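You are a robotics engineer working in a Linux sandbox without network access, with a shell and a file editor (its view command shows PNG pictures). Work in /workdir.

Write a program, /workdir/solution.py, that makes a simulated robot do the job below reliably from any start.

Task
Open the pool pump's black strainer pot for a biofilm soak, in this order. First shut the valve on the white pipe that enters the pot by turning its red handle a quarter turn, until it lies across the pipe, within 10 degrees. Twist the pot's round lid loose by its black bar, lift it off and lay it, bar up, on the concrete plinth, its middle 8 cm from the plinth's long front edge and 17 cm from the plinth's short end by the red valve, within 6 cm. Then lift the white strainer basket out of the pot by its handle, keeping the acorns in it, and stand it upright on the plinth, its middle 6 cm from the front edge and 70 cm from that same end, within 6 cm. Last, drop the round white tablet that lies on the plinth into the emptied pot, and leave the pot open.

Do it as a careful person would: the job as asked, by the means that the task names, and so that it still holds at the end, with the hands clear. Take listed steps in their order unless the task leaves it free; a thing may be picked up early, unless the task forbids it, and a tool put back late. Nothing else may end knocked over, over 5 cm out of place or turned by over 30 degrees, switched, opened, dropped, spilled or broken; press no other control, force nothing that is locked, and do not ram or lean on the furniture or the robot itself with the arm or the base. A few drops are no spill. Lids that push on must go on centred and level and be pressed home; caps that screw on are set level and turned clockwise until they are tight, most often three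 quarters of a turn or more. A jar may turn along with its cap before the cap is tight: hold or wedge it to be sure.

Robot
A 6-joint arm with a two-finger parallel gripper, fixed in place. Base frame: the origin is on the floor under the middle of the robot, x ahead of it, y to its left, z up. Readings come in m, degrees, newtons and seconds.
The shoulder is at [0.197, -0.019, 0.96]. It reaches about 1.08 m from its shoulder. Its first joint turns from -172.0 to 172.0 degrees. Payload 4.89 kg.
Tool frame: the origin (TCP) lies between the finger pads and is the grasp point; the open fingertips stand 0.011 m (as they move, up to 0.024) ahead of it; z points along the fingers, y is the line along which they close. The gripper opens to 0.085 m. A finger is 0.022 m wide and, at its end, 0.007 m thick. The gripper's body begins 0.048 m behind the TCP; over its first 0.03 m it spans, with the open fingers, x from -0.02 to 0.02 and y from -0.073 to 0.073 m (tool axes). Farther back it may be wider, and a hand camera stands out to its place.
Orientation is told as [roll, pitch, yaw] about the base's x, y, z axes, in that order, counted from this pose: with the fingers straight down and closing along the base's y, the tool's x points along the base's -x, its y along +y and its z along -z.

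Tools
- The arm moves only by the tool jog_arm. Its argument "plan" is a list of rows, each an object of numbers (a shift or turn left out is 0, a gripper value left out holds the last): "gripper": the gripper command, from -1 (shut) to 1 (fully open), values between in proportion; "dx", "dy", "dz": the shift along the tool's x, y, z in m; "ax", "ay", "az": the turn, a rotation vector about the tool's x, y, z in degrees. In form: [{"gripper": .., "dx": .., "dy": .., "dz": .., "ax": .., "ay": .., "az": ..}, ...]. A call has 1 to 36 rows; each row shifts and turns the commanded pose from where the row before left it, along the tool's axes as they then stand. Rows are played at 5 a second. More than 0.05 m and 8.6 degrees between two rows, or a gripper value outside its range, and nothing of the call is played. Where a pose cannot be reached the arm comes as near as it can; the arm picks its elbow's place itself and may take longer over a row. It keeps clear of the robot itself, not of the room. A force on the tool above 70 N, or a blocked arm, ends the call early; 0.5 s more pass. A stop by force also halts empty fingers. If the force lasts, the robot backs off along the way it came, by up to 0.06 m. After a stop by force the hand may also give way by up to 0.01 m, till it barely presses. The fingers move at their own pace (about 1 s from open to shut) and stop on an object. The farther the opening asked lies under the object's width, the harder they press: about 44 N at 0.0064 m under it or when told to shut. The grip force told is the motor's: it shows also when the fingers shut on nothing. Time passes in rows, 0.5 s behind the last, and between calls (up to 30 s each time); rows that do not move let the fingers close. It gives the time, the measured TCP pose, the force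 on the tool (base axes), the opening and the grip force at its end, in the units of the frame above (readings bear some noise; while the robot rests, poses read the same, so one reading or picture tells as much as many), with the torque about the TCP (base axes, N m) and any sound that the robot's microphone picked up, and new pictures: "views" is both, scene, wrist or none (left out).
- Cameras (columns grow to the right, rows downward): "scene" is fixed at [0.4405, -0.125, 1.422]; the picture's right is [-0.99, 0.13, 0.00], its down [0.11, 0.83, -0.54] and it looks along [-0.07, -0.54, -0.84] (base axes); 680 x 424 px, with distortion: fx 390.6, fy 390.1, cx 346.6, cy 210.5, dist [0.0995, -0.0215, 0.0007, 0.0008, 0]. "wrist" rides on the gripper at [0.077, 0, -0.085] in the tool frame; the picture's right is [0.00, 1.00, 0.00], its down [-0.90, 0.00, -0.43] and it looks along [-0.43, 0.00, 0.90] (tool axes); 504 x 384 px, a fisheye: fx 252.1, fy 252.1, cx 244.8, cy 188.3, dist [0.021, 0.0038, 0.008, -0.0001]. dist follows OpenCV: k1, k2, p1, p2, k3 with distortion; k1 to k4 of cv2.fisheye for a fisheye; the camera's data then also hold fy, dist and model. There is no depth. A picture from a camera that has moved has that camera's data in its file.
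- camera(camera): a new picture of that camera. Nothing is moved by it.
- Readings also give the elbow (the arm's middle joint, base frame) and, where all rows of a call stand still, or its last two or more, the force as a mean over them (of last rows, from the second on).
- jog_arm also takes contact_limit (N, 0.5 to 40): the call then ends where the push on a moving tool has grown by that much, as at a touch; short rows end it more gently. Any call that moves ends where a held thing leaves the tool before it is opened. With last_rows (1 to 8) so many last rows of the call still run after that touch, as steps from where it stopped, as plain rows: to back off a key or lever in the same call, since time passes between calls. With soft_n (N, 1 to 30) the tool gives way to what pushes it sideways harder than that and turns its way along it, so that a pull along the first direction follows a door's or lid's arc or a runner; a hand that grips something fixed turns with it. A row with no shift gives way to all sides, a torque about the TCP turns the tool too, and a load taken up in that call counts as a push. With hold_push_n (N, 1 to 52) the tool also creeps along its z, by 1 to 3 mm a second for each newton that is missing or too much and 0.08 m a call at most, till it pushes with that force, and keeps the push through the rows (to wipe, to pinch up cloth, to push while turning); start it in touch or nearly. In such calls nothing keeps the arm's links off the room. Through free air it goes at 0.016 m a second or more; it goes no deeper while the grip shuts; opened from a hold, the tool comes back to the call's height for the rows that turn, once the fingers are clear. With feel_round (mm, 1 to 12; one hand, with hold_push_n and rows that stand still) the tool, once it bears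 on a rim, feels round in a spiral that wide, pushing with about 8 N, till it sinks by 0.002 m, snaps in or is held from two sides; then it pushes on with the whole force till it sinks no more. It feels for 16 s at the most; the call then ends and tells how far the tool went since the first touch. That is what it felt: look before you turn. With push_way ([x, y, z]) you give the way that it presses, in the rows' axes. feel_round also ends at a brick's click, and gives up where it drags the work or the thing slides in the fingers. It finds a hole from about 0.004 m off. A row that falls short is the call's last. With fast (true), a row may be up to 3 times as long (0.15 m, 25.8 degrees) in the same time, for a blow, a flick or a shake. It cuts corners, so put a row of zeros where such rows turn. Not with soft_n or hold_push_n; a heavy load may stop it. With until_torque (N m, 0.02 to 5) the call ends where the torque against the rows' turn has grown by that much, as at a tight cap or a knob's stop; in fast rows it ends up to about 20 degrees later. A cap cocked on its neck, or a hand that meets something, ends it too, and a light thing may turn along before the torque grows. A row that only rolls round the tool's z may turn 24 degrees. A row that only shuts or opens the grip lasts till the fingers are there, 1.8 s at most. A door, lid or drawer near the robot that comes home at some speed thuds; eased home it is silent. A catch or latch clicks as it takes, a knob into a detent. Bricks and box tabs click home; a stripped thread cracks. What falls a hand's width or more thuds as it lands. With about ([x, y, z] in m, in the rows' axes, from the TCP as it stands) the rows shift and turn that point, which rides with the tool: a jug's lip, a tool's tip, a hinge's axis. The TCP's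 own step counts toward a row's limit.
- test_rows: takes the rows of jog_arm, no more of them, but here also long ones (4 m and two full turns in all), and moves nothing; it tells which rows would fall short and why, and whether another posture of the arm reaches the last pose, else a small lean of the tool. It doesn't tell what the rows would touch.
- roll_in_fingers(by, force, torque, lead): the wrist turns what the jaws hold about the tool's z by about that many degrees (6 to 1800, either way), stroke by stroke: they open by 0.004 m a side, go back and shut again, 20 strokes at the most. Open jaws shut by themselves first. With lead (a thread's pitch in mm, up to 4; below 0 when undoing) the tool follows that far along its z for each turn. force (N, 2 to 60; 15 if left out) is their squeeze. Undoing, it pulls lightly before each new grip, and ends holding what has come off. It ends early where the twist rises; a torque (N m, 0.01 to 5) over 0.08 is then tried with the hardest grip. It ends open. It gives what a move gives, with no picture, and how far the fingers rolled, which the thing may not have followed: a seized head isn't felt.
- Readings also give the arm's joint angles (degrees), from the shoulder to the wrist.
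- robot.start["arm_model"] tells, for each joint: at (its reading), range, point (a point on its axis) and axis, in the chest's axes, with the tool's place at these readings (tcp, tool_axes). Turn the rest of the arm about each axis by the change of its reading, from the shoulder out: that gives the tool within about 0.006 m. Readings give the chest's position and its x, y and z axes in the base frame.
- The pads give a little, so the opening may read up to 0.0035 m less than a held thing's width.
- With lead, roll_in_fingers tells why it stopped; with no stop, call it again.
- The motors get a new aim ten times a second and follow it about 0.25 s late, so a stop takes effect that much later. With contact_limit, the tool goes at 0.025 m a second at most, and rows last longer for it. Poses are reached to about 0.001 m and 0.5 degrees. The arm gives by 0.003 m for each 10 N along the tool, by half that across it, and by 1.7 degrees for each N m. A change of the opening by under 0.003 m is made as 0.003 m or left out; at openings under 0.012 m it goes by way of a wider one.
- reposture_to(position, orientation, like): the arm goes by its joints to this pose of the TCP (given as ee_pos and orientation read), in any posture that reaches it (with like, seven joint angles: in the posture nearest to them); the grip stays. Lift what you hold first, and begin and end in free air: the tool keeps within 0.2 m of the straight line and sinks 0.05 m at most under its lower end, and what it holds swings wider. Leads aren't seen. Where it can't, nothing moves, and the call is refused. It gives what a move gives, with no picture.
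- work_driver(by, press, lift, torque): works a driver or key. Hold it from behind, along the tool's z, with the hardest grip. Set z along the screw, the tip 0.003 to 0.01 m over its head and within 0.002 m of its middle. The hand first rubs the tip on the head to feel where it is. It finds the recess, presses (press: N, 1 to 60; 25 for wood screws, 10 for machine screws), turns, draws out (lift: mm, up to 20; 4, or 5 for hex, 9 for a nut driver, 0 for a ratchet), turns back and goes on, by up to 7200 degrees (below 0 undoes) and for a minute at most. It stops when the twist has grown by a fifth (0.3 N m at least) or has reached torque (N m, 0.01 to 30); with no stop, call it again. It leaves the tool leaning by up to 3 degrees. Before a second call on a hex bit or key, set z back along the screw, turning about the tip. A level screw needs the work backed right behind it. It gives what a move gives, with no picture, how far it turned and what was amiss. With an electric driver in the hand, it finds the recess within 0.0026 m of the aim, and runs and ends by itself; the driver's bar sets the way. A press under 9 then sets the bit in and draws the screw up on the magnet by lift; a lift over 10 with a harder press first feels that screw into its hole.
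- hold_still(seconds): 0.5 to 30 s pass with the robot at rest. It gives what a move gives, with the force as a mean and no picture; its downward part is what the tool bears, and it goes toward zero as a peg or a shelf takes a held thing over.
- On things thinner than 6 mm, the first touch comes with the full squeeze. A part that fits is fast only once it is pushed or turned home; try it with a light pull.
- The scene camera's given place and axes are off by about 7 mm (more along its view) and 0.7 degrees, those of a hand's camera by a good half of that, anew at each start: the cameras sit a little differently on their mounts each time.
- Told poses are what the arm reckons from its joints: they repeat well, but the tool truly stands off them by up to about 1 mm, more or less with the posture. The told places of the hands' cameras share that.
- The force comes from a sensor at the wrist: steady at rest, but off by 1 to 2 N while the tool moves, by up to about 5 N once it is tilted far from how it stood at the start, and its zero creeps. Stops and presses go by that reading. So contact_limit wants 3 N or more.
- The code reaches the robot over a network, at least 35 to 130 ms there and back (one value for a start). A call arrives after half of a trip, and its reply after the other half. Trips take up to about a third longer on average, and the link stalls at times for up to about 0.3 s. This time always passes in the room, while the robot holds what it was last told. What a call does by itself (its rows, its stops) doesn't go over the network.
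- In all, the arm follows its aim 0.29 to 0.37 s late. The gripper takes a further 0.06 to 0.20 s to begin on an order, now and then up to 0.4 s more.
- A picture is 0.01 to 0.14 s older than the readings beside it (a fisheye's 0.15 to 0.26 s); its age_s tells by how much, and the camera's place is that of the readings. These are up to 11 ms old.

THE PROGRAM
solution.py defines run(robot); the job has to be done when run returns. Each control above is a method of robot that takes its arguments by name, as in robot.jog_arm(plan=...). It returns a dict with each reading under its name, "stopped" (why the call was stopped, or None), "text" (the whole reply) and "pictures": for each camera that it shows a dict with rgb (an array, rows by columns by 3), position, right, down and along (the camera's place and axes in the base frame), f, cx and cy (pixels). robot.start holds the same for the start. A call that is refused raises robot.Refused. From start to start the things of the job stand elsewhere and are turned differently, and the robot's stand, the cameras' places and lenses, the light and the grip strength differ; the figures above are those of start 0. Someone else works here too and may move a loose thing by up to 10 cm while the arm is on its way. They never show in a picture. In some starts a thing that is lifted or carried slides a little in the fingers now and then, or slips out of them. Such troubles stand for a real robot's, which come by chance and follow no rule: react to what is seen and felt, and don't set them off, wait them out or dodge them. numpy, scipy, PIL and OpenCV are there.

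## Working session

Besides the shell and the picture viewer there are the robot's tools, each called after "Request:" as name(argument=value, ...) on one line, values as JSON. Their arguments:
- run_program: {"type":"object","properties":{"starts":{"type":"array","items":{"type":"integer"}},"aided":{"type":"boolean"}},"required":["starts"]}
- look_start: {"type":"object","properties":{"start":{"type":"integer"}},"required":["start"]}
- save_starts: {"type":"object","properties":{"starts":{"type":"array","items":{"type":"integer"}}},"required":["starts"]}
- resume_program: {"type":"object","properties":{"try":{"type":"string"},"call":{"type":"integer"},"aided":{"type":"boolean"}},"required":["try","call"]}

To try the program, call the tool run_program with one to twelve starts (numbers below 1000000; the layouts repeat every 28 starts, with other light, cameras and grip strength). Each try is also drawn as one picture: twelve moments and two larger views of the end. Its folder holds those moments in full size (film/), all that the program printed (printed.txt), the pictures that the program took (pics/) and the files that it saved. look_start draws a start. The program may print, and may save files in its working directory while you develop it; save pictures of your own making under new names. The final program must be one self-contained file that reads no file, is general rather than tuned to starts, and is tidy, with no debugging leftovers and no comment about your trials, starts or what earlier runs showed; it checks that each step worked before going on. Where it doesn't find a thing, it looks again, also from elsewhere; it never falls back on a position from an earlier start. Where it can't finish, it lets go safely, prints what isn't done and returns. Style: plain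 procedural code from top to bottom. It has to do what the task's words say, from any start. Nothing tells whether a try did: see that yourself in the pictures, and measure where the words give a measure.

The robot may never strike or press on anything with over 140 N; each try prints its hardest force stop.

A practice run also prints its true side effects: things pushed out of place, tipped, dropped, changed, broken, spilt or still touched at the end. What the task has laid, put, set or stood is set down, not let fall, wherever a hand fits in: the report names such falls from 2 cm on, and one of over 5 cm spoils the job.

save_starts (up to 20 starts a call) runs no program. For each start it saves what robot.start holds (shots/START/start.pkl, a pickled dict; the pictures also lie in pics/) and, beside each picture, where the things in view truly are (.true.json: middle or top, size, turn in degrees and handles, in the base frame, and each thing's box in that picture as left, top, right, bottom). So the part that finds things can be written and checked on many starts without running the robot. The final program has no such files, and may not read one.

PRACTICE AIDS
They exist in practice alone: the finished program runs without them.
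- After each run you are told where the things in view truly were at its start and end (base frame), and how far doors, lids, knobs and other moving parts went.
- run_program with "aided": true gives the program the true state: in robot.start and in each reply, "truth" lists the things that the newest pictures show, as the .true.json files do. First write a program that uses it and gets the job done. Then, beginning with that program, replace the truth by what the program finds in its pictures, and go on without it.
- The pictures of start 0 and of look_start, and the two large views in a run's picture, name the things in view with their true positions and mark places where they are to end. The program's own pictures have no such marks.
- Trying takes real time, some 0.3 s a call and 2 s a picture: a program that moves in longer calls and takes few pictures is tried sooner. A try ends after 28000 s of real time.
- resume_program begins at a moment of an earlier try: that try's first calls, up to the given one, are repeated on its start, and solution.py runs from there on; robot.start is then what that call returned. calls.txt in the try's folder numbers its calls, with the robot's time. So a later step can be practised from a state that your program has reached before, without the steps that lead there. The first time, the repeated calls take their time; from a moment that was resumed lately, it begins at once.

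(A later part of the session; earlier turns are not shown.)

Request:
run_program(starts=[55,83,111,139,167,56,52,60,61,54,50,44], aided=true)

```text
start 55: the program ran to its end; ended at 204 s after 101 calls; force stops 0; side effects: none; picture: runs/021_start55/film.png
truly, at the start (base frame, m): suction valve middle [0.61, -0.62, 0.648], turned to 0.0 degrees (shut -90.0, open 0.0); strainer lid middle [0.452, -0.778, 0.673], turned 45.0 degrees; pump plinth middle [0.146, -1.207, 0.21], turned 45.0 degrees; strainer basket middle [0.452, -0.778, 0.549], turned 45.0 degrees; pump plinth top [0.131, -0.909, 0.42], turned 45.0 degrees; pool tablet middle [0.05, -0.931, 0.43], turned -101.0 degrees
truly, at the end (base frame, m): suction valve middle [0.611, -0.638, 0.648], turned to -87.5 degrees (shut -90.0, open 0.0); strainer lid middle [0.532, -0.515, 0.446], turned 135.0 degrees; pump plinth middle [0.146, -1.207, 0.21], turned 45.0 degrees; strainer basket middle [0.17, -0.838, 0.519], turned 135.0 degrees; pump plinth top [0.131, -0.909, 0.42], turned 45.0 degrees; pool tablet middle [0.42, -0.746, 0.475], turned -59.0 degrees
truly, parts that move: suction valve turns from -90 (shut) to 0 (open) degrees: 0 at the start, -87.5 to 0 on the way, -87.5 at the end; feed valve turns from 0 (shut) to 90 (open) degrees: 0 at the start, 0 to 0 on the way, 0 at the end
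   down True [ 0.0002 -0.0002  0.0007]
   down True [-0.0004 -0.0005 -0.0011]
   tablet at [-0.3952  0.175   0.02  ]
   plan 0.068 (90, 35, 0, 0.008, 0.0059)
   in pot 0.000944 3.5716858 4.446996

start 83: the program ran to its end; ended at 282 s after 138 calls; force stops 0; side effects: none; picture: runs/021_start83/film.png
truly, at the start (base frame, m): suction valve middle [0.61, -0.62, 0.648], turned to 0.0 degrees (shut -90.0, open 0.0); strainer lid middle [0.452, -0.778, 0.673], turned 45.0 degrees; pump plinth middle [0.146, -1.207, 0.21], turned 45.0 degrees; strainer basket middle [0.452, -0.778, 0.549], turned 45.0 degrees; pump plinth top [0.131, -0.909, 0.42], turned 45.0 degrees; pool tablet middle [0.05, -0.931, 0.43], turned -101.0 degrees
truly, at the end (base frame, m): suction valve middle [0.611, -0.638, 0.648], turned to -87.1 degrees (shut -90.0, open 0.0); strainer lid middle [0.534, -0.516, 0.446], turned 135.0 degrees; pump plinth middle [0.146, -1.207, 0.21], turned 45.0 degrees; strainer basket middle [0.171, -0.835, 0.519], turned 135.0 degrees; pump plinth top [0.131, -0.909, 0.42], turned 45.0 degrees; pool tablet middle [0.442, -0.769, 0.46], turned -100.0 degrees
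truly, parts that move: suction valve turns from -90 (shut) to 0 (open) degrees: 0 at the start, -87.1 to 0 on the way, -87.1 at the end; feed valve turns from 0 (shut) to 90 (open) degrees: 0 at the start, 0 to 0 on the way, 0 at the end
   down True [-0.0006  0.0001  0.0006]
   down True [ 0.     -0.0004 -0.009 ]
   tablet at [-0.394   0.1736  0.02  ]
   plan 0.068 (90, 35, 0, 0.0089, 0.007)
   tablet at [-0.4667  0.1479  0.02  ]
   plan 0.068 (50, 40, 0, 0.0262, -0.0353)
   plan 0.068 (60, 35, 0, 0.0098, -0.005)
   plan 0.068 (60, 35, 0, 0.0247, -0.0143)
   plan 0.068 (70, 35, 0, 0.0006, 0.0011)
   plan 0.068 (50, 35, 0, 0.0038, 0.0026)
   plan 0.068 (50, 35, 0, 0.0128, -0.0066)
   plan 0.068 (80, 35, 0, 0.0089, 0.0022)
   plan 0.068 (60, 35, 0, 0.0097, 0.008)
   plan 0.068 (50, 35, 0, 0.021, -0.0001)
   plan 0.068 (80, 35, 0, 0.0089, 0.0087)
   plan 0 (50, 40, 0, 0.0176, -0.0235)
   plan 0 (50, 40, 0, 0.0139, -0.0174)
   plan 0 (50, 40, 0, 0.0109, -0.0122)
   plan 0.02 (50, 35, -90, 0.0223, -0.0054)
   plan 0.02 (50, 35, -90, 0.0235, -0.002)
   plan 0.02 (50, 35, -90, 0.0247, 0.0015)
   tablet at [-0.4315  0.1614  0.02  ]
   plan 0.068 (50, 35, 0, 0.0142, -0.0061)
   plan 0.068 (60, 35, 0, 0.0098, -0.005)
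   plan 0.068 (60, 35, 0, 0.0247, -0.0143)
   plan 0.068 (70, 35, 0, 0.0006, 0.0011)
   plan 0.068 (50, 35, 0, 0.0038, 0.0026)
   plan 0.068 (50, 35, 0, 0.0128, -0.0066)
   plan 0.068 (80, 35, 0, 0.0089, 0.0022)
   plan 0.068 (60, 35, 0, 0.0097, 0.008)
   plan 0.068 (50, 35, 0, 0.021, -0.0001)
   plan 0.068 (80, 35, 0, 0.0089, 0.0087)
   plan 0 (60, 40, -60, 0.0205, 0.0064)
   tablet at [-0.4022  0.1704  0.02  ]
   plan 0.068 (80, 35, 0, 0.0101, 0.0075)
   in pot 0.002016 3.616217 4.5364776

start 111: the program ran to its end; ended at 220 s after 110 calls; force stops 0; side effects: none; picture: runs/021_start111/film.png
truly, at the start (base frame, m): suction valve middle [0.61, -0.62, 0.648], turned to 0.0 degrees (shut -90.0, open 0.0); strainer lid middle [0.452, -0.778, 0.673], turned 45.0 degrees; pump plinth middle [0.146, -1.207, 0.21], turned 45.0 degrees; strainer basket middle [0.452, -0.778, 0.549], turned 45.0 degrees; pump plinth top [0.131, -0.909, 0.42], turned 45.0 degrees; pool tablet middle [0.05, -0.931, 0.43], turned -101.0 degrees
truly, at the end (base frame, m): suction valve middle [0.611, -0.639, 0.648], turned to -87.9 degrees (shut -90.0, open 0.0); strainer lid middle [0.532, -0.514, 0.446], turned 135.0 degrees; pump plinth middle [0.146, -1.207, 0.21], turned 45.0 degrees; strainer basket middle [0.169, -0.836, 0.519], turned 135.0 degrees; pump plinth top [0.131, -0.909, 0.42], turned 45.0 degrees; pool tablet middle [0.438, -0.765, 0.46], turned -93.0 degrees
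truly, parts that move: suction valve turns from -90 (shut) to 0 (open) degrees: 0 at the start, -87.9 to 0 on the way, -87.9 at the end; feed valve turns from 0 (shut) to 90 (open) degrees: 0 at the start, 0 to 0 on the way, 0 at the end
   down True [ 0.     -0.0002  0.0007]
   !! 65 stand_basket>carry>glide stopped in row 7: the held thing left the tool; the commanded pose is now the measured one []
   down True [-0.0011  0.     -0.008 ]
   tablet at [-0.3939  0.1741  0.02  ]
   plan 0.068 (90, 35, 0, 0.0072, 0.0063)
   in pot 0.002064 3.6378207 4.5971656

start 139: the program ran to its end; ended at 183 s after 91 calls; force stops 0; side effects: none; picture: runs/021_start139/film.png
truly, at the start (base frame, m): suction valve middle [0.61, -0.62, 0.648], turned to 0.0 degrees (shut -90.0, open 0.0); strainer lid middle [0.453, -0.778, 0.673], turned 45.0 degrees; pump plinth middle [0.146, -1.207, 0.21], turned 45.0 degrees; strainer basket middle [0.453, -0.778, 0.549], turned 45.0 degrees; pump plinth top [0.131, -0.909, 0.42], turned 45.0 degrees; pool tablet middle [0.05, -0.931, 0.43], turned -101.0 degrees; strainer pot top [0.453, -0.778, 0.45], turned 45.0 degrees
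truly, at the end (base frame, m): suction valve middle [0.611, -0.638, 0.648], turned to -87.5 degrees (shut -90.0, open 0.0); strainer lid middle [0.531, -0.512, 0.446], turned 135.0 degrees; pump plinth middle [0.146, -1.207, 0.21], turned 45.0 degrees; strainer basket middle [0.17, -0.836, 0.519], turned 135.0 degrees; pump plinth top [0.131, -0.909, 0.42], turned 45.0 degrees; pool tablet middle [0.024, -1.024, 0.43], turned -104.0 degrees; strainer pot top [0.453, -0.778, 0.45], turned 45.0 degrees; feeder cap middle [-0.057, -1.146, 0.707], turned 45.0 degrees; feed valve middle [-0.107, -1.095, 0.526], turned to 0.0 degrees (shut 0.0, open 90.0); acorn middle [0.137, -0.847, 0.432], turned -146.0 degrees; acorn middle [0.164, -0.87, 0.432], turned -86.0 degrees; acorn middle [0.144, -0.813, 0.432], turned 154.0 degrees; acorn middle [0.194, -0.865, 0.432], turned -26.0 degrees
truly, parts that move: suction valve turns from -90 (shut) to 0 (open) degrees: 0 at the start, -87.5 to 0 on the way, -87.5 at the end; feed valve turns from 0 (shut) to 90 (open) degrees: 0 at the start, 0 to 0 on the way, 0 at the end
   down True [-0.0001 -0.0003  0.0027]
   down True [-0.0003 -0.0003 -0.0011]
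   tablet at [-0.3936  0.1753  0.02  ]
   plan 0.068 (90, 35, 0, 0.0091, 0.0084)
   tablet at [-0.4773  0.1281  0.02  ]
   plan 0.068 (50, 40, 0, 0.024, -0.0533)
   plan 0.068 (60, 35, 0, 0.01, -0.0025)
   plan 0.068 (60, 35, 0, 0.0249, -0.0119)
   plan 0.068 (70, 35, 0, 0.0014, 0.0036)
   plan 0.068 (50, 35, 0, 0.0065, 0.005)
   plan 0.068 (50, 35, 0, 0.0154, -0.0042)
   plan 0.068 (80, 35, 0, 0.0095, 0.0046)
   plan 0.068 (60, 35, 0, 0.0099, 0.0104)
   plan 0.068 (50, 35, 0, 0.0225, 0.0023)
   plan 0.068 (80, 35, 0, 0.0095, 0.0111)
   plan 0 (50, 40, 0, 0.0219, -0.042)
   plan 0 (50, 40, 0, 0.0228, -0.0358)
   plan 0 (50, 40, 0, 0.0237, -0.0306)
   plan 0.02 (50, 35, -90, 0.0236, -0.0239)
   plan 0.02 (50, 35, -90, 0.0242, -0.0204)
   plan 0.02 (50, 35, -90, 0.0248, -0.0169)
Stopped, as the hand cannot get at the tablet. Not done: dropping the tablet in, the last check

start 167: the program ran to its end; ended at 180 s after 90 calls; force stops 0; side effects: none; picture: runs/021_start167/film.png
truly, at the start (base frame, m): suction valve middle [0.61, -0.62, 0.648], turned to 0.0 degrees (shut -90.0, open 0.0); strainer lid middle [0.452, -0.778, 0.673], turned 45.0 degrees; pump plinth middle [0.146, -1.207, 0.21], turned 45.0 degrees; strainer basket middle [0.452, -0.778, 0.549], turned 45.0 degrees; pump plinth top [0.131, -0.909, 0.42], turned 45.0 degrees; pool tablet middle [0.05, -0.931, 0.43], turned -101.0 degrees
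truly, at the end (base frame, m): suction valve middle [0.611, -0.639, 0.648], turned to -87.6 degrees (shut -90.0, open 0.0); strainer lid middle [0.533, -0.515, 0.446], turned 135.0 degrees; pump plinth middle [0.146, -1.207, 0.21], turned 45.0 degrees; strainer basket middle [0.17, -0.836, 0.519], turned 135.0 degrees; pump plinth top [0.131, -0.909, 0.42], turned 45.0 degrees; pool tablet middle [0.053, -1.008, 0.43], turned -102.0 degrees; feeder cap middle [-0.057, -1.146, 0.707], turned 45.0 degrees; feed valve middle [-0.107, -1.095, 0.526], turned to 0.0 degrees (shut 0.0, open 90.0); acorn middle [0.163, -0.87, 0.432], turned -85.0 degrees; acorn middle [0.193, -0.865, 0.432], turned -25.0 degrees
truly, parts that move: suction valve turns from -90 (shut) to 0 (open) degrees: 0 at the start, -87.6 to 0 on the way, -87.6 at the end; feed valve turns from 0 (shut) to 90 (open) degrees: 0 at the start, 0 to 0 on the way, 0 at the end
   down True [-0.0002 -0.0006  0.0008]
   down True [-0.0007 -0.0008 -0.0078]
   tablet at [-0.3943  0.1738  0.02  ]
   plan 0.068 (90, 35, 0, 0.0084, 0.0063)
   tablet at [-0.4454  0.117   0.02  ]
   plan 0.068 (60, 40, 0, 0.0176, -0.0424)
   plan 0.068 (60, 35, 0, 0.0098, -0.0051)
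   plan 0.068 (60, 35, 0, 0.0248, -0.0145)
   plan 0.068 (70, 35, 0, 0.0009, 0.0009)
   plan 0.068 (50, 35, 0, 0.005, 0.0024)
   plan 0.068 (50, 35, 0, 0.014, -0.0068)
   plan 0.068 (70, 30, 0, 0.0023, 0.0045)
   plan 0.068 (60, 35, 0, 0.0098, 0.0078)
   plan 0.068 (50, 35, 0, 0.0222, -0.0003)
   plan 0.068 (80, 35, 0, 0.0092, 0.0085)
   plan 0 (50, 40, 0, -0.0016, -0.0295)
   plan 0 (50, 40, 0, -0.0017, -0.0234)
   plan 0 (50, 40, 0, -0.0015, -0.0181)
   plan 0.02 (60, 35, -90, 0.024, -0.0132)
   plan 0.02 (60, 35, -90, 0.0241, -0.0097)
   plan 0.02 (60, 35, -90, 0.0243, -0.0062)
Stopped, as the hand cannot get at the tablet. Not done: dropping the tablet in, the last check

start 56: the program ran to its end; ended at 437 s after 209 calls; force stops 0; side effects: none; picture: runs/021_start56/film.png
truly, at the start (base frame, m): suction valve middle [0.575, -0.585, 0.648], turned to 0.0 degrees (shut -90.0, open 0.0); strainer lid middle [0.417, -0.743, 0.673], turned 45.0 degrees; pump plinth middle [0.11, -1.171, 0.21], turned 45.0 degrees; strainer basket middle [0.417, -0.743, 0.549], turned 45.0 degrees; pump plinth top [0.095, -0.873, 0.42], turned 45.0 degrees; pool tablet middle [-0.004, -0.955, 0.43], turned -59.0 degrees
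truly, at the end (base frame, m): suction valve middle [0.575, -0.603, 0.648], turned to -87.7 degrees (shut -90.0, open 0.0); strainer lid middle [0.493, -0.478, 0.446], turned 135.0 degrees; pump plinth middle [0.11, -1.171, 0.21], turned 45.0 degrees; strainer basket middle [0.133, -0.8, 0.519], turned 135.0 degrees; pump plinth top [0.095, -0.873, 0.42], turned 45.0 degrees; pool tablet middle [-0.054, -1.0, 0.43], turned -58.0 degrees; feeder cap middle [-0.092, -1.11, 0.707], turned 45.0 degrees; feed valve middle [-0.143, -1.06, 0.526], turned to 0.0 degrees (shut 0.0, open 90.0)
truly, parts that move: suction valve turns from -90 (shut) to 0 (open) degrees: 0 at the start, -87.7 to 0 on the way, -87.7 at the end; feed valve turns from 0 (shut) to 90 (open) degrees: 0 at the start, 0 to 0 on the way, 0 at the end
)
   plan 0.068 (90, 45, 0, 0.0186, 0.0237)
   plan 0 (50, 40, 0, 0.038, -0.027)
   plan 0 (50, 40, 0, 0.0375, -0.0209)
   plan 0 (50, 40, 0, 0.0372, -0.0156)
   plan 0.02 (50, 35, -90, 0.029, -0.009)
   plan 0.02 (50, 35, -90, 0.0295, -0.0055)
   plan 0.02 (50, 35, -90, 0.0301, -0.002)
   tablet at [-0.5139  0.1501  0.02  ]
   plan 0.068 (40, 40, 0, 0.0266, -0.0384)
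   plan 0.068 (70, 30, 0, 0.0171, 0.0182)
   plan 0.068 (60, 35, 0, 0.0246, 0.0146)
   plan 0.068 (90, 35, 0, 0.016, 0.0169)
   plan 0.068 (80, 35, 0, 0.0238, 0.0209)
   plan 0.068 (60, 35, 0, 0.0246, 0.0206)
   plan 0.068 (90, 40, 0, 0.0175, 0.022)
   plan 0.068 (80, 30, 0, 0.0238, 0.0248)
   plan 0.068 (60, 30, 0, 0.0283, 0.0242)
   plan 0.068 (90, 45, 0, 0.0186, 0.0237)
   plan 0 (50, 40, 0, 0.0382, -0.0269)
   plan 0 (50, 40, 0, 0.0377, -0.0208)
   plan 0 (50, 40, 0, 0.0374, -0.0156)
   plan 0.02 (50, 35, -90, 0.029, -0.009)
   plan 0.02 (50, 35, -90, 0.0295, -0.0055)
   plan 0.02 (50, 35, -90, 0.0302, -0.002)
   tablet at [-0.514   0.1501  0.02  ]
   plan 0.068 (40, 40, 0, 0.0266, -0.0384)
   plan 0.068 (70, 30, 0, 0.0171, 0.0182)
   plan 0.068 (60, 35, 0, 0.0246, 0.0146)
   plan 0.068 (90, 35, 0, 0.016, 0.0169)
   plan 0.068 (80, 35, 0, 0.0238, 0.0209)
   plan 0.068 (60, 35, 0, 0.0246, 0.0206)
   plan 0.068 (90, 40, 0, 0.0175, 0.022)
   plan 0.068 (80, 30, 0, 0.0238, 0.0248)
   plan 0.068 (60, 30, 0, 0.0283, 0.0242)
   plan 0.068 (90, 45, 0, 0.0186, 0.0237)
   plan 0 (50, 40, 0, 0.0383, -0.027)
   plan 0 (50, 40, 0, 0.0377, -0.0208)
   plan 0 (50, 40, 0, 0.0374, -0.0156)
   plan 0.02 (50, 35, -90, 0.029, -0.009)
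   plan 0.02 (50, 35, -90, 0.0295, -0.0055)
   plan 0.02 (50, 35, -90, 0.0302, -0.002)
   tablet at [-0.5141  0.1501  0.02  ]
   plan 0.068 (40, 40, 0, 0.0266, -0.0384)
   plan 0.068 (70, 30, 0, 0.0171, 0.0182)
   plan 0.068 (60, 35, 0, 0.0246, 0.0146)
   plan 0.068 (90, 35, 0, 0.016, 0.0169)
   plan 0.068 (80, 35, 0, 0.0238, 0.0209)
   plan 0.068 (60, 35, 0, 0.0246, 0.0206)
   plan 0.068 (90, 40, 0, 0.0175, 0.022)
   plan 0.068 (80, 30, 0, 0.0238, 0.0248)
   plan 0.068 (60, 30, 0, 0.0283, 0.0242)
   plan 0.068 (90, 45, 0, 0.0186, 0.0237)
   plan 0 (50, 40, 0, 0.0384, -0.027)
   plan 0 (50, 40, 0, 0.0378, -0.0209)
   plan 0 (50, 40, 0, 0.0375, -0.0157)
   plan 0.02 (50, 35, -90, 0.029, -0.0091)
   plan 0.02 (50, 35, -90, 0.0295, -0.0056)
   plan 0.02 (50, 35, -90, 0.0302, -0.0021)
Stopped, as the tablet does not come into the pot. Not done: dropping the tablet in, the last check

start 52: the program ran to its end; ended at 209 s after 102 calls; force stops 0; side effects: none; picture: runs/021_start52/film.png
truly, at the start (base frame, m): suction valve middle [0.646, -0.585, 0.648], turned to 0.0 degrees (shut -90.0, open 0.0); strainer lid middle [0.488, -0.742, 0.673], turned 45.0 degrees; pump plinth middle [0.181, -1.171, 0.21], turned 45.0 degrees; strainer basket middle [0.488, -0.742, 0.549], turned 45.0 degrees; pump plinth top [0.166, -0.873, 0.42], turned 45.0 degrees; pool tablet middle [0.067, -0.941, 0.43], turned -17.0 degrees
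truly, at the end (base frame, m): suction valve middle [0.646, -0.603, 0.648], turned to -89.0 degrees (shut -90.0, open 0.0); strainer lid middle [0.562, -0.478, 0.446], turned 135.0 degrees; pump plinth middle [0.181, -1.171, 0.21], turned 45.0 degrees; strainer basket middle [0.202, -0.802, 0.519], turned 134.0 degrees; pump plinth top [0.166, -0.873, 0.42], turned 45.0 degrees; pool tablet middle [0.442, -0.744, 0.46], turned 152.0 degrees
truly, parts that move: suction valve turns from -90 (shut) to 0 (open) degrees: 0 at the start, -89 to 0 on the way, -89 at the end; feed valve turns from 0 (shut) to 90 (open) degrees: 0 at the start, 0 to 0 on the way, 0 at the end
   down True [-0.     -0.0001 -0.0008]
   down True [ 0.0002 -0.001  -0.0013]
   tablet at [-0.4387  0.1555  0.02  ]
   plan 0.068 (60, 35, 0, 0.0288, 0.0136)
   in pot 0.0016719999999999999 3.5760758 4.4063673

start 60: the program ran to its end; ended at 242 s after 125 calls; force stops 0; side effects: none; picture: runs/021_start60/film.png
truly, at the start (base frame, m): suction valve middle [0.575, -0.585, 0.648], turned to 0.0 degrees (shut -90.0, open 0.0); strainer lid middle [0.417, -0.742, 0.673], turned 45.0 degrees; pump plinth middle [0.111, -1.171, 0.21], turned 45.0 degrees; strainer basket middle [0.417, -0.742, 0.549], turned 45.0 degrees; pump plinth top [0.095, -0.873, 0.42], turned 45.0 degrees; pool tablet middle [-0.009, -0.934, 0.43], turned 75.0 degrees
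truly, at the end (base frame, m): suction valve middle [0.576, -0.603, 0.648], turned to -87.4 degrees (shut -90.0, open 0.0); strainer lid middle [0.494, -0.479, 0.446], turned 135.0 degrees; pump plinth middle [0.111, -1.171, 0.21], turned 45.0 degrees; strainer basket middle [0.132, -0.801, 0.519], turned 135.0 degrees; pool tablet middle [0.404, -0.733, 0.46], turned 94.0 degrees
truly, parts that move: suction valve turns from -90 (shut) to 0 (open) degrees: 0 at the start, -87.4 to 0 on the way, -87.4 at the end; feed valve turns from 0 (shut) to 90 (open) degrees: 0 at the start, 0 to 0 on the way, 0 at the end
   down True [-0.0004 -0.0007  0.0003]
   down True [-0.0009  0.0005 -0.0018]
   tablet at [-0.4376  0.1648  0.02  ]
   plan 0.068 (60, 35, 0, 0.0281, 0.0189)
   tablet at [-0.4081  0.1139  0.02  ]
   plan 0.068 (70, 35, 0, 0.0031, 0.0055)
   plan 0.068 (70, 30, 0, 0.0169, 0.0172)
   plan 0.068 (60, 35, 0, 0.0245, 0.0136)
   plan 0.068 (90, 35, 0, 0.0156, 0.0159)
   plan 0.068 (80, 35, 0, 0.0234, 0.0199)
   plan 0.068 (60, 35, 0, 0.0245, 0.0197)
   plan 0.068 (90, 40, 0, 0.017, 0.021)
   plan 0.068 (80, 30, 0, 0.0234, 0.0238)
   plan 0.068 (60, 30, 0, 0.0283, 0.0232)
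   plan 0.068 (90, 45, 0, 0.0183, 0.0228)
   plan 0 (80, 40, -60, 0.0262, 0.0138)
   tablet at [-0.4187  0.1506  0.02  ]
   plan 0.068 (70, 30, 0, 0.0166, 0.0172)
   in pot 0.0020239999999999998 3.4041016 4.367863

start 61: the program ran to its end; ended at 203 s after 102 calls; force stops 0; side effects: none; picture: runs/021_start61/film.png
truly, at the start (base frame, m): suction valve middle [0.575, -0.585, 0.648], turned to 0.0 degrees (shut -90.0, open 0.0); strainer lid middle [0.417, -0.742, 0.673], turned 45.0 degrees; pump plinth middle [0.111, -1.171, 0.21], turned 45.0 degrees; strainer basket middle [0.417, -0.742, 0.549], turned 45.0 degrees; pump plinth top [0.095, -0.873, 0.42], turned 45.0 degrees; pool tablet middle [0.021, -0.896, 0.43], turned -2.0 degrees
truly, at the end (base frame, m): 
truly, parts that move: suction valve turns from -90 (shut) to 0 (open) degrees: 0 at the start, -90 to 0 on the way, -90 at the end; feed valve turns from 0 (shut) to 90 (open) degrees: 0 at the start, 0 to 0 on the way, 0 at the end
   down True [-0.0002 -0.0002  0.0012]
   down True [-0.0003  0.0004 -0.0014]
   tablet at [-0.3913  0.1681  0.02  ]
   plan 0.068 (100, 50, 0, 0.0125, 0.0119)
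   in pot 0.0019879999999999997 3.234433 4.5232534

start 54: the program ran to its end; ended at 238 s after 122 calls; force stops 0; side effects: none; picture: runs/021_start54/film.png
truly, at the start (base frame, m): suction valve middle [0.61, -0.478, 0.648], turned to 0.0 degrees (shut -90.0, open 0.0); strainer lid middle [0.453, -0.636, 0.673], turned 45.0 degrees; pump plinth middle [0.146, -1.065, 0.21], turned 45.0 degrees; strainer basket middle [0.453, -0.636, 0.549], turned 45.0 degrees; pump plinth top [0.131, -0.767, 0.42], turned 45.0 degrees; pool tablet middle [0.106, -0.841, 0.43], turned -53.0 degrees
truly, at the end (base frame, m): suction valve middle [0.611, -0.497, 0.648], turned to -89.2 degrees (shut -90.0, open 0.0); strainer lid middle [0.528, -0.371, 0.446], turned 135.0 degrees; pump plinth middle [0.146, -1.065, 0.21], turned 45.0 degrees; strainer basket middle [0.168, -0.695, 0.519], turned 135.0 degrees; pool tablet middle [0.426, -0.61, 0.46], turned -98.0 degrees
truly, parts that move: suction valve turns from -90 (shut) to 0 (open) degrees: 0 at the start, -89.2 to 0 on the way, -89.2 at the end; feed valve turns from 0 (shut) to 90 (open) degrees: 0 at the start, 0 to 0 on the way, 0 at the end
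   down True [ 0.0004 -0.0013  0.0007]
   !! 65 stand_basket>carry>glide stopped in row 8: the held thing left the tool; the commanded pose is now the measured one []
   down True [ 0.0003 -0.0003 -0.0082]
   tablet at [-0.3908  0.101   0.02  ]
   plan 0.068 (100, 50, 0, 0.0115, 0.0612)
   !! 93 drop_tablet>pick_tablet>move>glide stopped in row 8: the held thing left the tool; the commanded pose is now the measured one []
   tablet at [-0.388   0.1377  0.02  ]
   plan 0.068 (130, 30, 0, 0.0263, 0.0625)
   in pot 0.0018479999999999998 3.4919593 4.3454766

start 50: the program ran to its end; ended at 180 s after 90 calls; force stops 0; side effects: none; picture: runs/021_start50/film.png
truly, at the start (base frame, m): suction valve middle [0.646, -0.514, 0.648], turned to 0.0 degrees (shut -90.0, open 0.0); strainer lid middle [0.488, -0.672, 0.673], turned 45.0 degrees; pump plinth middle [0.181, -1.101, 0.21], turned 45.0 degrees; strainer basket middle [0.488, -0.672, 0.549], turned 45.0 degrees; pump plinth top [0.166, -0.803, 0.42], turned 45.0 degrees; pool tablet middle [0.143, -0.873, 0.43], turned -140.0 degrees
truly, at the end (base frame, m): suction valve middle [0.646, -0.532, 0.648], turned to -87.9 degrees (shut -90.0, open 0.0); strainer lid middle [0.566, -0.405, 0.446], turned 135.0 degrees; pump plinth middle [0.181, -1.101, 0.21], turned 45.0 degrees; strainer basket middle [0.205, -0.73, 0.519], turned 135.0 degrees; pump plinth top [0.166, -0.803, 0.42], turned 45.0 degrees; pool tablet middle [0.188, -0.834, 0.43], turned -141.0 degrees; feeder cap middle [-0.021, -1.039, 0.707], turned 45.0 degrees; feed valve middle [-0.072, -0.989, 0.526], turned to 0.0 degrees (shut 0.0, open 90.0); acorn middle [0.172, -0.742, 0.432], turned -145.0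 degrees; acorn middle [0.199, -0.764, 0.432], turned -85.0 degrees; acorn middle [0.229, -0.759, 0.432], turned -25.0 degrees
truly, parts that move: suction valve turns from -90 (shut) to 0 (open) degrees: 0 at the start, -87.9 to 0 on the way, -87.9 at the end; feed valve turns from 0 (shut) to 90 (open) degrees: 0 at the start, 0 to 0 on the way, 0 at the end
   down True [ 0.0005 -0.0002  0.0116]
   down True [-0.0003 -0.0002 -0.0052]
   tablet at [-0.3867  0.1022  0.02  ]
   plan 0.068 (110, 50, 0, 0.0108, 0.0311)
   tablet at [-0.328   0.0979  0.02  ]
   plan 0.068 (150, 45, 0, -0.021, -0.0127)
   plan 0.068 (110, 15, 0, 0.0325, 0.044)
   plan 0.068 (80, 15, 0, 0.0377, 0.049)
   plan 0.068 (120, 20, 0, 0.0288, 0.0498)
   plan 0.068 (80, 5, 0, 0.0293, 0.0404)
   plan 0.068 (90, 10, 0, 0.0385, 0.0418)
   plan 0.068 (60, 0, 0, 0.0201, 0.0436)
   plan 0.068 (70, 0, 0, 0.0304, 0.0413)
   plan 0.068 (90, 10, 0, 0.0385, 0.049)
   plan 0.068 (120, 20, 0, 0.0287, 0.0638)
   plan 0 (130, 50, -30, 0.0002, 0.0279)
   plan 0 (120, 50, -30, -0.0037, 0.0575)
   plan 0 (120, 50, -30, -0.0057, 0.0626)
   plan 0.02 (130, 40, -90, -0.0032, 0.0452)
   plan 0.02 (130, 45, -90, -0.0051, 0.0422)
   plan 0.02 (140, 35, 90, -0.0071, 0.0337)
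Stopped, as the hand cannot get at the tablet. Not done: dropping the tablet in, the last check

start 44: the program ran to its end; ended at 200 s after 102 calls; force stops 0; side effects: none; picture: runs/021_start44/film.png
truly, at the start (base frame, m): suction valve middle [0.61, -0.478, 0.648], turned to 0.0 degrees (shut -90.0, open 0.0); strainer lid middle [0.453, -0.636, 0.673], turned 45.0 degrees; pump plinth middle [0.146, -1.065, 0.21], turned 45.0 degrees; strainer basket middle [0.453, -0.636, 0.549], turned 45.0 degrees; pump plinth top [0.131, -0.767, 0.42], turned 45.0 degrees; pool tablet middle [0.074, -0.836, 0.43], turned 151.0 degrees
truly, at the end (base frame, m): suction valve middle [0.611, -0.497, 0.648], turned to -89.0 degrees (shut -90.0, open 0.0); strainer lid middle [0.527, -0.369, 0.446], turned 135.0 degrees; pump plinth middle [0.146, -1.065, 0.21], turned 45.0 degrees; strainer basket middle [0.169, -0.694, 0.519], turned 135.0 degrees; pool tablet middle [0.426, -0.615, 0.46], turned 148.0 degrees
truly, parts that move: suction valve turns from -90 (shut) to 0 (open) degrees: 0 at the start, -89 to 0 on the way, -89 at the end; feed valve turns from 0 (shut) to 90 (open) degrees: 0 at the start, 0 to 0 on the way, 0 at the end
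   down True [ 0.0001 -0.0008 -0.0006]
   down True [ 0.0003 -0.0007 -0.0083]
   tablet at [-0.4102  0.1273  0.02  ]
   plan 0.068 (110, 20, 0, 0.0292, 0.0665)
   in pot 0.001844 3.6072085 4.4889865
```

View /workdir/runs/021_start61/film.png

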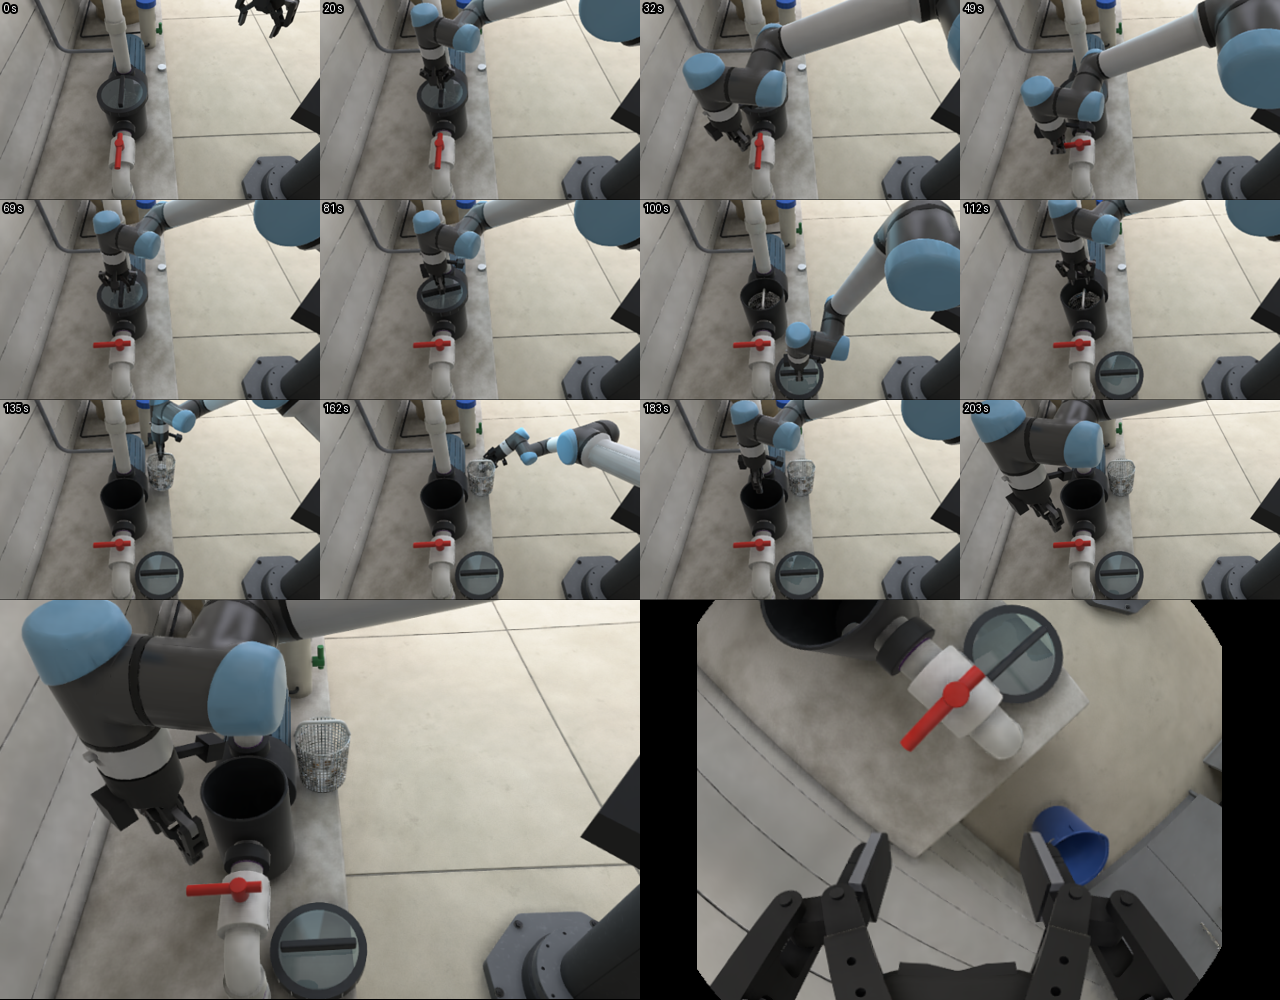

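```bash
cd /workdir; grep -v "plan 0" runs/021_start56/calls_log.txt | sed -n '/^7[5-9] /,/^11[0-2] /p' | cut -c1-230 | head -70; for f in b1.py b3.py b4.py; do echo "=== $f"; cat $f; done; tail -12 runs/021_start61/calls_log.txt | cut -c1-250
```

```text
75 146.7 stand_basket>locate_basket>look 1 [-0.2418  0.1569  0.3296] [0.1, 0.3, -45.2] F [0.0, -0.6, -1.5] T [0.08, -0.02, 0.0] gap 0.0367 0.1 el 63.3 -49.1  
      truth [(' valve', [0.212, -0.013, 0.228], -87.7, None), ('er lid', [0.242, 0.134, 0.026], 135.0, 0), ('basket', [-0.241, 0.158, 0.099], 135.0, 0), ('tablet', [-0.447, 0.145, 0.01], -59.0, 0)]
   round 0.0675 0.66
   bar 0.45 134.0 0.0
   basket [-0.2421  0.1602  0.1959] 134.0
Done: standing the basket aside
76 148.3 locate_tablet>over_pump>travel>move>glide 4 [-0.3799  0.1907  0.3104] [0.1, -0.1, -45.2] F [-0.8, -0.1, -1.2] T [0.03, -0.11, 0.02] gap 0.0367 0.1 el 40.7 -56.8  
77 149.2 drop_tablet>locate_tablet>look 1 [-0.3797  0.1906  0.3105] [-0.1, -0.1, -45.2] F [-0.4, 0.0, -1.3] T [0.02, -0.06, 0.02] gap 0.0367 0.0 el 40.9 -56.8  
      truth [(' valve', [0.212, -0.013, 0.228], -87.7, None), ('er lid', [0.242, 0.134, 0.026], 135.0, 0), ('basket', [-0.241, 0.158, 0.099], 135.0, 0), ('tablet', [-0.447, 0.145, 0.01], -59.0, 0)]
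   tablet 0.86 [-0.448  0.148  0.02 ]
   tablet at [-0.4481  0.1472  0.02  ]
78 152.9 ck_tablet>slide_tablet>approach_tablet>set_opening 1 [-0.3797  0.1906  0.3105] [-0.1, -0.1, -45.2] F [-0.2, 0.0, -1.2] T [0.02, -0.02, 0.02] gap 0.0 35.4 el 40.9 -56.8  
79 155.2 ick_tablet>slide_tablet>approach_tablet>move>glide 8 [-0.4406  0.1506  0.3053] [-35.9, -18.5, -9.1] F [-0.4, 0.2, -0.7] T [-0.06, -0.03, 0.03] gap 0.0 35.2 el 57.1 -85.5  
80 157.7 ick_tablet>slide_tablet>approach_tablet>move>glide 9 [-0.4389  0.1499  0.1063] [-35.9, -18.5, -9.1] F [-0.2, 0.4, -0.5] T [-0.05, -0.02, 0.02] gap 0.0 35.4 el 38.2 -85.4  
81 158.7 blet>pick_tablet>slide_tablet>approach_tablet>look 1 [-0.4391  0.1496  0.106 ] [-35.9, -18.5, -9.1] F [-0.4, -0.1, -0.7] T [-0.03, -0.04, 0.05] gap 0.0 35.3 el 38.1 -85.4  
      truth [(' valve', [0.212, -0.013, 0.228], -87.7, None), ('er lid', [0.242, 0.134, 0.026], 135.0, 0), ('basket', [-0.241, 0.158, 0.099], 135.0, 0), ('tablet', [-0.447, 0.145, 0.01], -59.0, 0)]
   tablet 0.82 [-0.448  0.147  0.02 ]
   shift [0.001  0.0004 0.    ]
82 160.4 drop_tablet>pick_tablet>slide_tablet>move>glide 5 [-0.4394  0.1492  0.0581] [-35.9, -18.5, -9.1] F [-0.3, 0.1, 0.0] T [0.02, 0.0, 0.04] gap 0.0 35.2 el 27.9 -85.4  
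83 163.7 drop_tablet>pick_tablet>slide_tablet>feel>glide 13 [-0.4398  0.1494  0.0339] [-35.9, -18.5, -9.1] F [0.0, 0.8, -0.4] T [-0.1, 0.01, 0.0] gap 0.0 36.0 el 20.2 -85.4  
84 164.8 drop_tablet>pick_tablet>slide_tablet>move>glide 2 [-0.4394  0.1498  0.0494] [-36.0, -18.5, -9.1] F [-0.5, -0.4, -0.5] T [0.02, -0.05, 0.05] gap 0.0 35.2 el 25.6 -85.4  
85 166.3 drop_tablet>pick_tablet>slide_tablet>move>glide 4 [-0.4397  0.1505  0.1056] [-36.0, -18.5, -9.1] F [-0.2, 0.5, -0.8] T [-0.1, -0.01, -0.01] gap 0.0 35.5 el 38.0 -85.5  
86 168.9 drop_tablet>pick_tablet>slide_tablet>move>glide 9 [-0.4399  0.1514  0.3059] [-35.9, -18.5, -9.1] F [0.0, -0.1, -0.6] T [-0.02, 0.01, 0.0] gap 0.0 35.2 el 57.4 -85.5  
87 171.2 locate_tablet>over_pump>travel>move>glide 8 [-0.3804  0.1903  0.3106] [0.0, -0.3, -45.2] F [-0.3, -0.4, -0.5] T [0.05, -0.07, 0.01] gap 0.0 35.1 el 40.9 -56.8  
88 172.1 drop_tablet>locate_tablet>look 1 [-0.3806  0.1903  0.3105] [0.0, -0.3, -45.2] F [-0.6, -0.5, -0.5] T [0.07, -0.12, 0.01] gap 0.0 35.6 el 40.8 -56.9  
      truth [(' valve', [0.212, -0.013, 0.228], -87.7, None), ('er lid', [0.242, 0.134, 0.026], 135.0, 0), ('basket', [-0.241, 0.158, 0.099], 135.0, 0), ('tablet', [-0.514, 0.148, 0.01], -58.0, 0)]
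   tablet 0.86 [-0.513  0.151  0.02 ]
   tablet at [-0.514   0.1502  0.02  ]
89 178.2 ck_tablet>slide_tablet>approach_tablet>set_opening 1 [-0.3806  0.1903  0.3106] [0.0, -0.3, -45.2] F [-0.5, -0.4, -0.5] T [0.05, -0.09, 0.01] gap 0.0199 0.1 el 40.8 -56.9  
90 180.8 ick_tablet>slide_tablet>approach_tablet>move>glide 9 [-0.4844  0.1644  0.2932] [-34.9, 0.1, 4.7] F [-0.2, 0.0, -0.3] T [0.02, 0.01, 0.03] gap 0.0199 0.0 el 47.0 -108.3  
91 183.3 ick_tablet>slide_tablet>approach_tablet>move>glide 9 [-0.4841  0.1647  0.0936] [-34.9, 0.1, 4.7] F [-0.8, 0.0, -0.5] T [-0.02, -0.08, 0.07] gap 0.0199 0.0 el 22.8 -108.3  
92 184.3 blet>pick_tablet>slide_tablet>approach_tablet>look 1 [-0.4841  0.1647  0.0935] [-35.0, 0.1, 4.7] F [-0.7, -0.1, -0.3] T [0.01, -0.06, 0.07] gap 0.0199 0.1 el 22.8 -108.3  
      truth [(' valve', [0.212, -0.013, 0.228], -87.7, None), ('er lid', [0.242, 0.134, 0.026], 135.0, 0), ('basket', [-0.241, 0.158, 0.099], 135.0, 0), ('tablet', [-0.514, 0.148, 0.01], -58.0, 0)]
   tablet 0.84 [-0.514  0.15   0.02 ]
   shift [0.0002 0.0001 0.    ]
93 186.3 drop_tablet>pick_tablet>slide_tablet>move>glide 6 [-0.4848  0.1802  0.0455] [-35.0, 0.1, 4.7] F [-0.6, 0.4, -1.1] T [-0.12, -0.07, 0.06] gap 0.0199 0.0 el 12.9 -109.1  
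94 188.4 drop_tablet>pick_tablet>slide_tablet>feel>glide 12 [-0.4833  0.1821  0.0348] [-35.0, 0.1, 4.7] F [-0.3, 0.3, -0.4] T [-0.03, -0.01, 0.04] gap 0.0199 0.1 el 8.9 -109.2  
95 189.5 drop_tablet>pick_tablet>slide_tablet>move>glide 2 [-0.4833  0.1817  0.0494] [-35.0, 0.1, 4.7] F [-0.7, 0.4, -1.5] T [-0.14, -0.07, 0.06] gap 0.0199 0.0 el 16.7 -109.1  
96 190.8 drop_tablet>pick_tablet>slide_tablet>move>glide 3 [-0.4842  0.1652  0.0928] [-34.9, 0.1, 4.7] F [-0.7, -0.6, -0.8] T [0.02, -0.07, 0.05] gap 0.0199 0.0 el 22.5 -108.3  
97 193.3 drop_tablet>pick_tablet>slide_tablet>move>glide 9 [-0.4846  0.1649  0.2939] [-35.0, 0.1, 4.7] F [-0.6, 0.0, -0.5] T [-0.02, -0.06, 0.04] gap 0.0199 0.0 el 47.1 -108.3  
98 196.0 locate_tablet>over_pump>travel>move>glide 9 [-0.38    0.19    0.3107] [0.2, 0.0, -45.2] F [0.0, -0.4, -1.5] T [0.06, -0.01, 0.02] gap 0.0199 0.0 el 40.2 -56.7  
99 197.0 drop_tablet>locate_tablet>look 1 [-0.3801  0.1899  0.3108] [0.2, 0.1, -45.2] F [-0.1, -0.6, -1.5] T [0.08, -0.03, 0.02] gap 0.0199 0.1 el 40.1 -56.7  
      truth [(' valve', [0.212, -0.013, 0.228], -87.7, None), ('er lid', [0.242, 0.134, 0.026], 135.0, 0), ('basket', [-0.241, 0.158, 0.099], 135.0, 0), ('tablet', [-0.514, 0.148, 0.01], -58.0, 0)]
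   tablet 0.87 [-0.514  0.149  0.02 ]
   tablet at [-0.5138  0.1499  0.02  ]
100 201.8 ck_tablet>slide_tablet>approach_tablet>set_opening 1 [-0.3801  0.1899  0.3109] [0.2, 0.1, -45.2] F [0.1, -0.5, -1.4] T [0.07, 0.01, 0.03] gap 0.0199 0.1 el 40.1 -56.7  
101 204.6 ick_tablet>slide_tablet>approach_tablet>move>glide 9 [-0.4845  0.1649  0.2941] [-35.1, -0.1, 4.5] F [-0.1, 0.6, -0.2] T [-0.06, 0.01, 0.01] gap 0.0199 0.1 el 47.2 -108.0  
102 207.1 ick_tablet>slide_tablet>approach_tablet>move>glide 9 [-0.4846  0.1642  0.0939] [-35.1, -0.2, 4.5] F [-0.3, 0.2, -0.8] T [-0.06, -0.01, 0.03] gap 0.0199 0.1 el 22.4 -107.9  
103 208.0 blet>pick_tablet>slide_tablet>approach_tablet>look 1 [-0.4844  0.1642  0.0934] [-35.2, -0.2, 4.5] F [-0.5, -0.2, -1.0] T [-0.04, -0.03, 0.05] gap 0.0199 0.0 el 22.5 -107.9  
      truth [(' valve', [0.212, -0.013, 0.228], -87.7, None), ('er lid', [0.242, 0.134, 0.026], 135.0, 0), ('basket', [-0.241, 0.158, 0.099], 135.0, 0), ('tablet', [-0.514, 0.148, 0.01], -58.0, 0)]
   tablet 0.83 [-0.515  0.151  0.02 ]
   shift [-0.0003 -0.      0.    ]
104 209.9 drop_tablet>pick_tablet>slide_tablet>move>glide 6 [-0.4846  0.1808  0.0454] [-35.2, -0.2, 4.5] F [-0.2, 0.7, -0.3] T [-0.08, -0.01, 0.03] gap 0.0199 0.0 el 13.2 -108.8  
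105 212.3 drop_tablet>pick_tablet>slide_tablet>feel>glide 12 [-0.4827  0.183   0.0329] [-35.2, -0.2, 4.5] F [-0.1, -0.6, -0.6] T [0.05, 0.0, 0.02] gap 0.0199 0.1 el 8.7 -108.8  
106 213.4 drop_tablet>pick_tablet>slide_tablet>move>glide 2 [-0.4818  0.1825  0.0475] [-35.2, -0.2, 4.5] F [0.3, -0.3, -1.3] T [-0.05, 0.05, -0.03] gap 0.0199 0.1 el 17.4 -108.8  
107 214.9 drop_tablet>pick_tablet>slide_tablet>move>glide 4 [-0.4843  0.1647  0.0932] [-35.1, -0.2, 4.4] F [-0.5, -0.2, -0.6] T [0.0, -0.05, 0.04] gap 0.0199 0.1 el 22.5 -107.9  
108 217.6 drop_tablet>pick_tablet>slide_tablet>move>glide 9 [-0.4839  0.1645  0.2931] [-35.2, -0.2, 4.4] F [-0.3, -0.3, -0.9] T [-0.02, -0.02, 0.01] gap 0.0199 0.0 el 47.3 -107.9  
109 220.2 locate_tablet>over_pump>travel>move>glide 9 [-0.3797  0.1896  0.3106] [-0.3, 0.1, -45.1] F [-0.7, -0.2, -0.9] T [0.03, -0.1, 0.02] gap 0.0199 0.0 el 40.7 -56.8  
110 221.1 drop_tablet>locate_tablet>look 1 [-0.3798  0.1898  0.3106] [-0.1, 0.1, -45.1] F [-0.5, -0.4, -0.8] T [0.05, -0.08, 0.01] gap 0.0199 0.1 el 40.5 -56.8  
=== b1.py

def body(robot):
    top = locate_tablet(robot)
    clear = at(state['basket'][0] - 0.175, 0.15, TABLET_HEIGHT)
    margin, place, axes = plan_pose(robot, [top, clear], 0, (-60, -30, 0, 30, 60))
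    ready = place - 0.08 * axes[:, 2]
    u, v, _ = local(ready)
    above = at(u, max(v, 0.2), 0.31)
    set_opening(robot, 0)
    move(robot, above, axes)
    move(robot, ready, speed=0.12)
    jog(robot, [{}], views='both')
    move(robot, place - 0.02 * axes[:, 2], speed=0.08)
    move(robot, place + 0.008 * UP, speed=0.04)
    print(feel(robot, place - 0.006 * UP, 0.01, 4), tool_pose()[0] - place)
    jog(robot, [{}], views='both')
    jog(robot, [row_of(-0.0015 * UP @ axes), {}, {}])
    for k in range(4):
        jog(robot, [row_of((clear - top) / 20 @ axes)] * 5, views='wrist')
    move(robot, tool_pose()[0] + 0.01 * UP, speed=0.05)
    move(robot, tool_pose()[0] - 0.07 * axes[:, 2], speed=0.05)
    look(robot)
=== b3.py

def body(robot):
    top = locate_tablet(robot)
    spot = top + 0.013 * heading(bearing(-top))
    margin, places, axes = plan_path(robot, way_down(spot), 0, (-60, -30, 0, 30, 60))
    approach_tablet(robot, top, places, axes, 0)
    move(robot, places[2] + 0.02 * UP, speed=0.05)
    for d in (0.01, 0.014, 0.018, 0.022, 0.026, 0.03):
        print(d, spare_reach(robot, tool_pose()[0] - d * UP, axes), robot.test_rows(plan=[row_of(-d * UP @ axes)])['text'][:400])
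    for k in range(8):
        jog(robot, [row_of(-0.002 * UP @ axes)] * 2)
        print(local(tool_pose()[0]).round(4), state['reading']['joint angles'], round(spare_reach(robot, *tool_pose()), 4), state['reading']['force'])
    print(state['reading']['text'])
=== b4.py

def rub(robot, z, way):
    p = local(tool_pose()[0])
    f0 = np.array(robot.hold_still(seconds=1)['force'])
    print('touch', feel(robot, at(p[0], p[1], z - 0.01), 0.01, 3), local(tool_pose()[0])[2] - z)
    axes = tool_pose()[1]
    jog(robot, [row_of(-0.001 * UP @ axes), {}, {}])
    for k in range(3):
        print('F', ((np.array(state['reading']['force']) - f0) @ pump_axes()).round(1))
        jog(robot, [row_of(way / 15 @ axes)] * 5 + [{}, {}], views='both')
    print('F', ((np.array(state['reading']['force']) - f0) @ pump_axes()).round(1))

def body(robot):
    top = locate_tablet(robot); tu, tv, _ = local(top); print('tablet', tu, tv)
    bail, turn = locate_basket(robot); u, v, z = local(bail)
    set_opening(robot, 0.036); travel(robot, at(u, v, 0.24), 90); feel(robot, at(u, v, 0.185)); set_opening(robot, 0)
    carry(robot, [(at(u, v + 0.01, 0.235), None), (at(tu + 0.01, tv + 0.01, 0.235), None), (at(tu + 0.01, tv + 0.01, 0.215), None)], BAIL_WIDTH)
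    rub(robot, 0.205, pump_axes() @ [0.03, 0, 0])
    carry(robot, [(tool_pose()[0] + 0.03 * UP, None), (at(u, v, 0.235), None)], BAIL_WIDTH)
    feel(robot, at(u, v, 0.17), 0.015); set_opening(robot, 0.036); rise(robot, 0.3)
    top = locate_tablet(robot); tu, tv, _ = local(top); print('tablet', tu, tv)
    ring, bar = locate_lid(robot); u, v, z = local(ring)
    set_opening(robot, 0.045); move(robot, at(u, v, 0.1)); feel(robot, at(u, v, 0.057)); set_opening(robot, 0)
    carry(robot, [(at(u, 0.17, 0.1), None), (at(u, 0.2, 0.33), None), (at(tu, tv + 0.09, 0.33), None), (at(tu, tv + 0.09, 0.09), None)], BAR_WIDTH, 0.15)
    rub(robot, 0.073, pump_axes() @ [0, 0.015, 0])
    carry(robot, [(at(tu, tv + 0.09, 0.2), None)], BAR_WIDTH, 0.15)
    jog(robot, [{}], views='both')
98 197.5 locate_lid>over_pump>travel>move>glide 13 [0.2394 0.1322 0.3598] [0.0, 0.0, -45.3] F [0.1, -0.3, 0.1] T [0.03, 0.02, 0.01] gap 0.0644 0.1 el 97.7 -14.6  
99 198.4 check_all>lay_lid>locate_lid>look 1 [0.2392 0.1325 0.3598] [0.1, 0.0, -45.3] F [-0.3, 0.2, 0.1] T [-0.02, -0.05, 0.01] gap 0.0644 0.0 el 97.7 -14.7  
      truth []
   round 0.0785 0.87
   bar 0.48 135.0 0.0
   lid [0.2387 0.1311 0.033 ] 135.0
100 200.6 shut_valve>read_valve>travel>move>glide 7 [ 0.2531 -0.0426  0.339 ] [0.0, 0.4, -0.6] F [-0.7, 0.0, 0.2] T [-0.02, -0.12, 0.02] gap 0.0644 0.0 el 57.9 -55.2  
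101 201.5 check_all>shut_valve>read_valve>look 1 [ 0.2531 -0.0426  0.3392] [-0.1, 0.3, -0.7] F [-0.5, 0.1, 0.4] T [-0.03, -0.09, 0.02] gap 0.0644 0.1 el 58.1 -55.1  
      truth []
   valve [ 0.2106 -0.0012  0.231 ] -89.8
102 203.3 check_all>rise>move>glide 5 [ 0.2532 -0.0424  0.4507] [-0.1, 0.3, -0.7] F [-0.4, 0.1, 0.1] T [-0.03, -0.06, 0.0] gap 0.0644 0.1 el 53.8 -55.1  
Done: the last check
```

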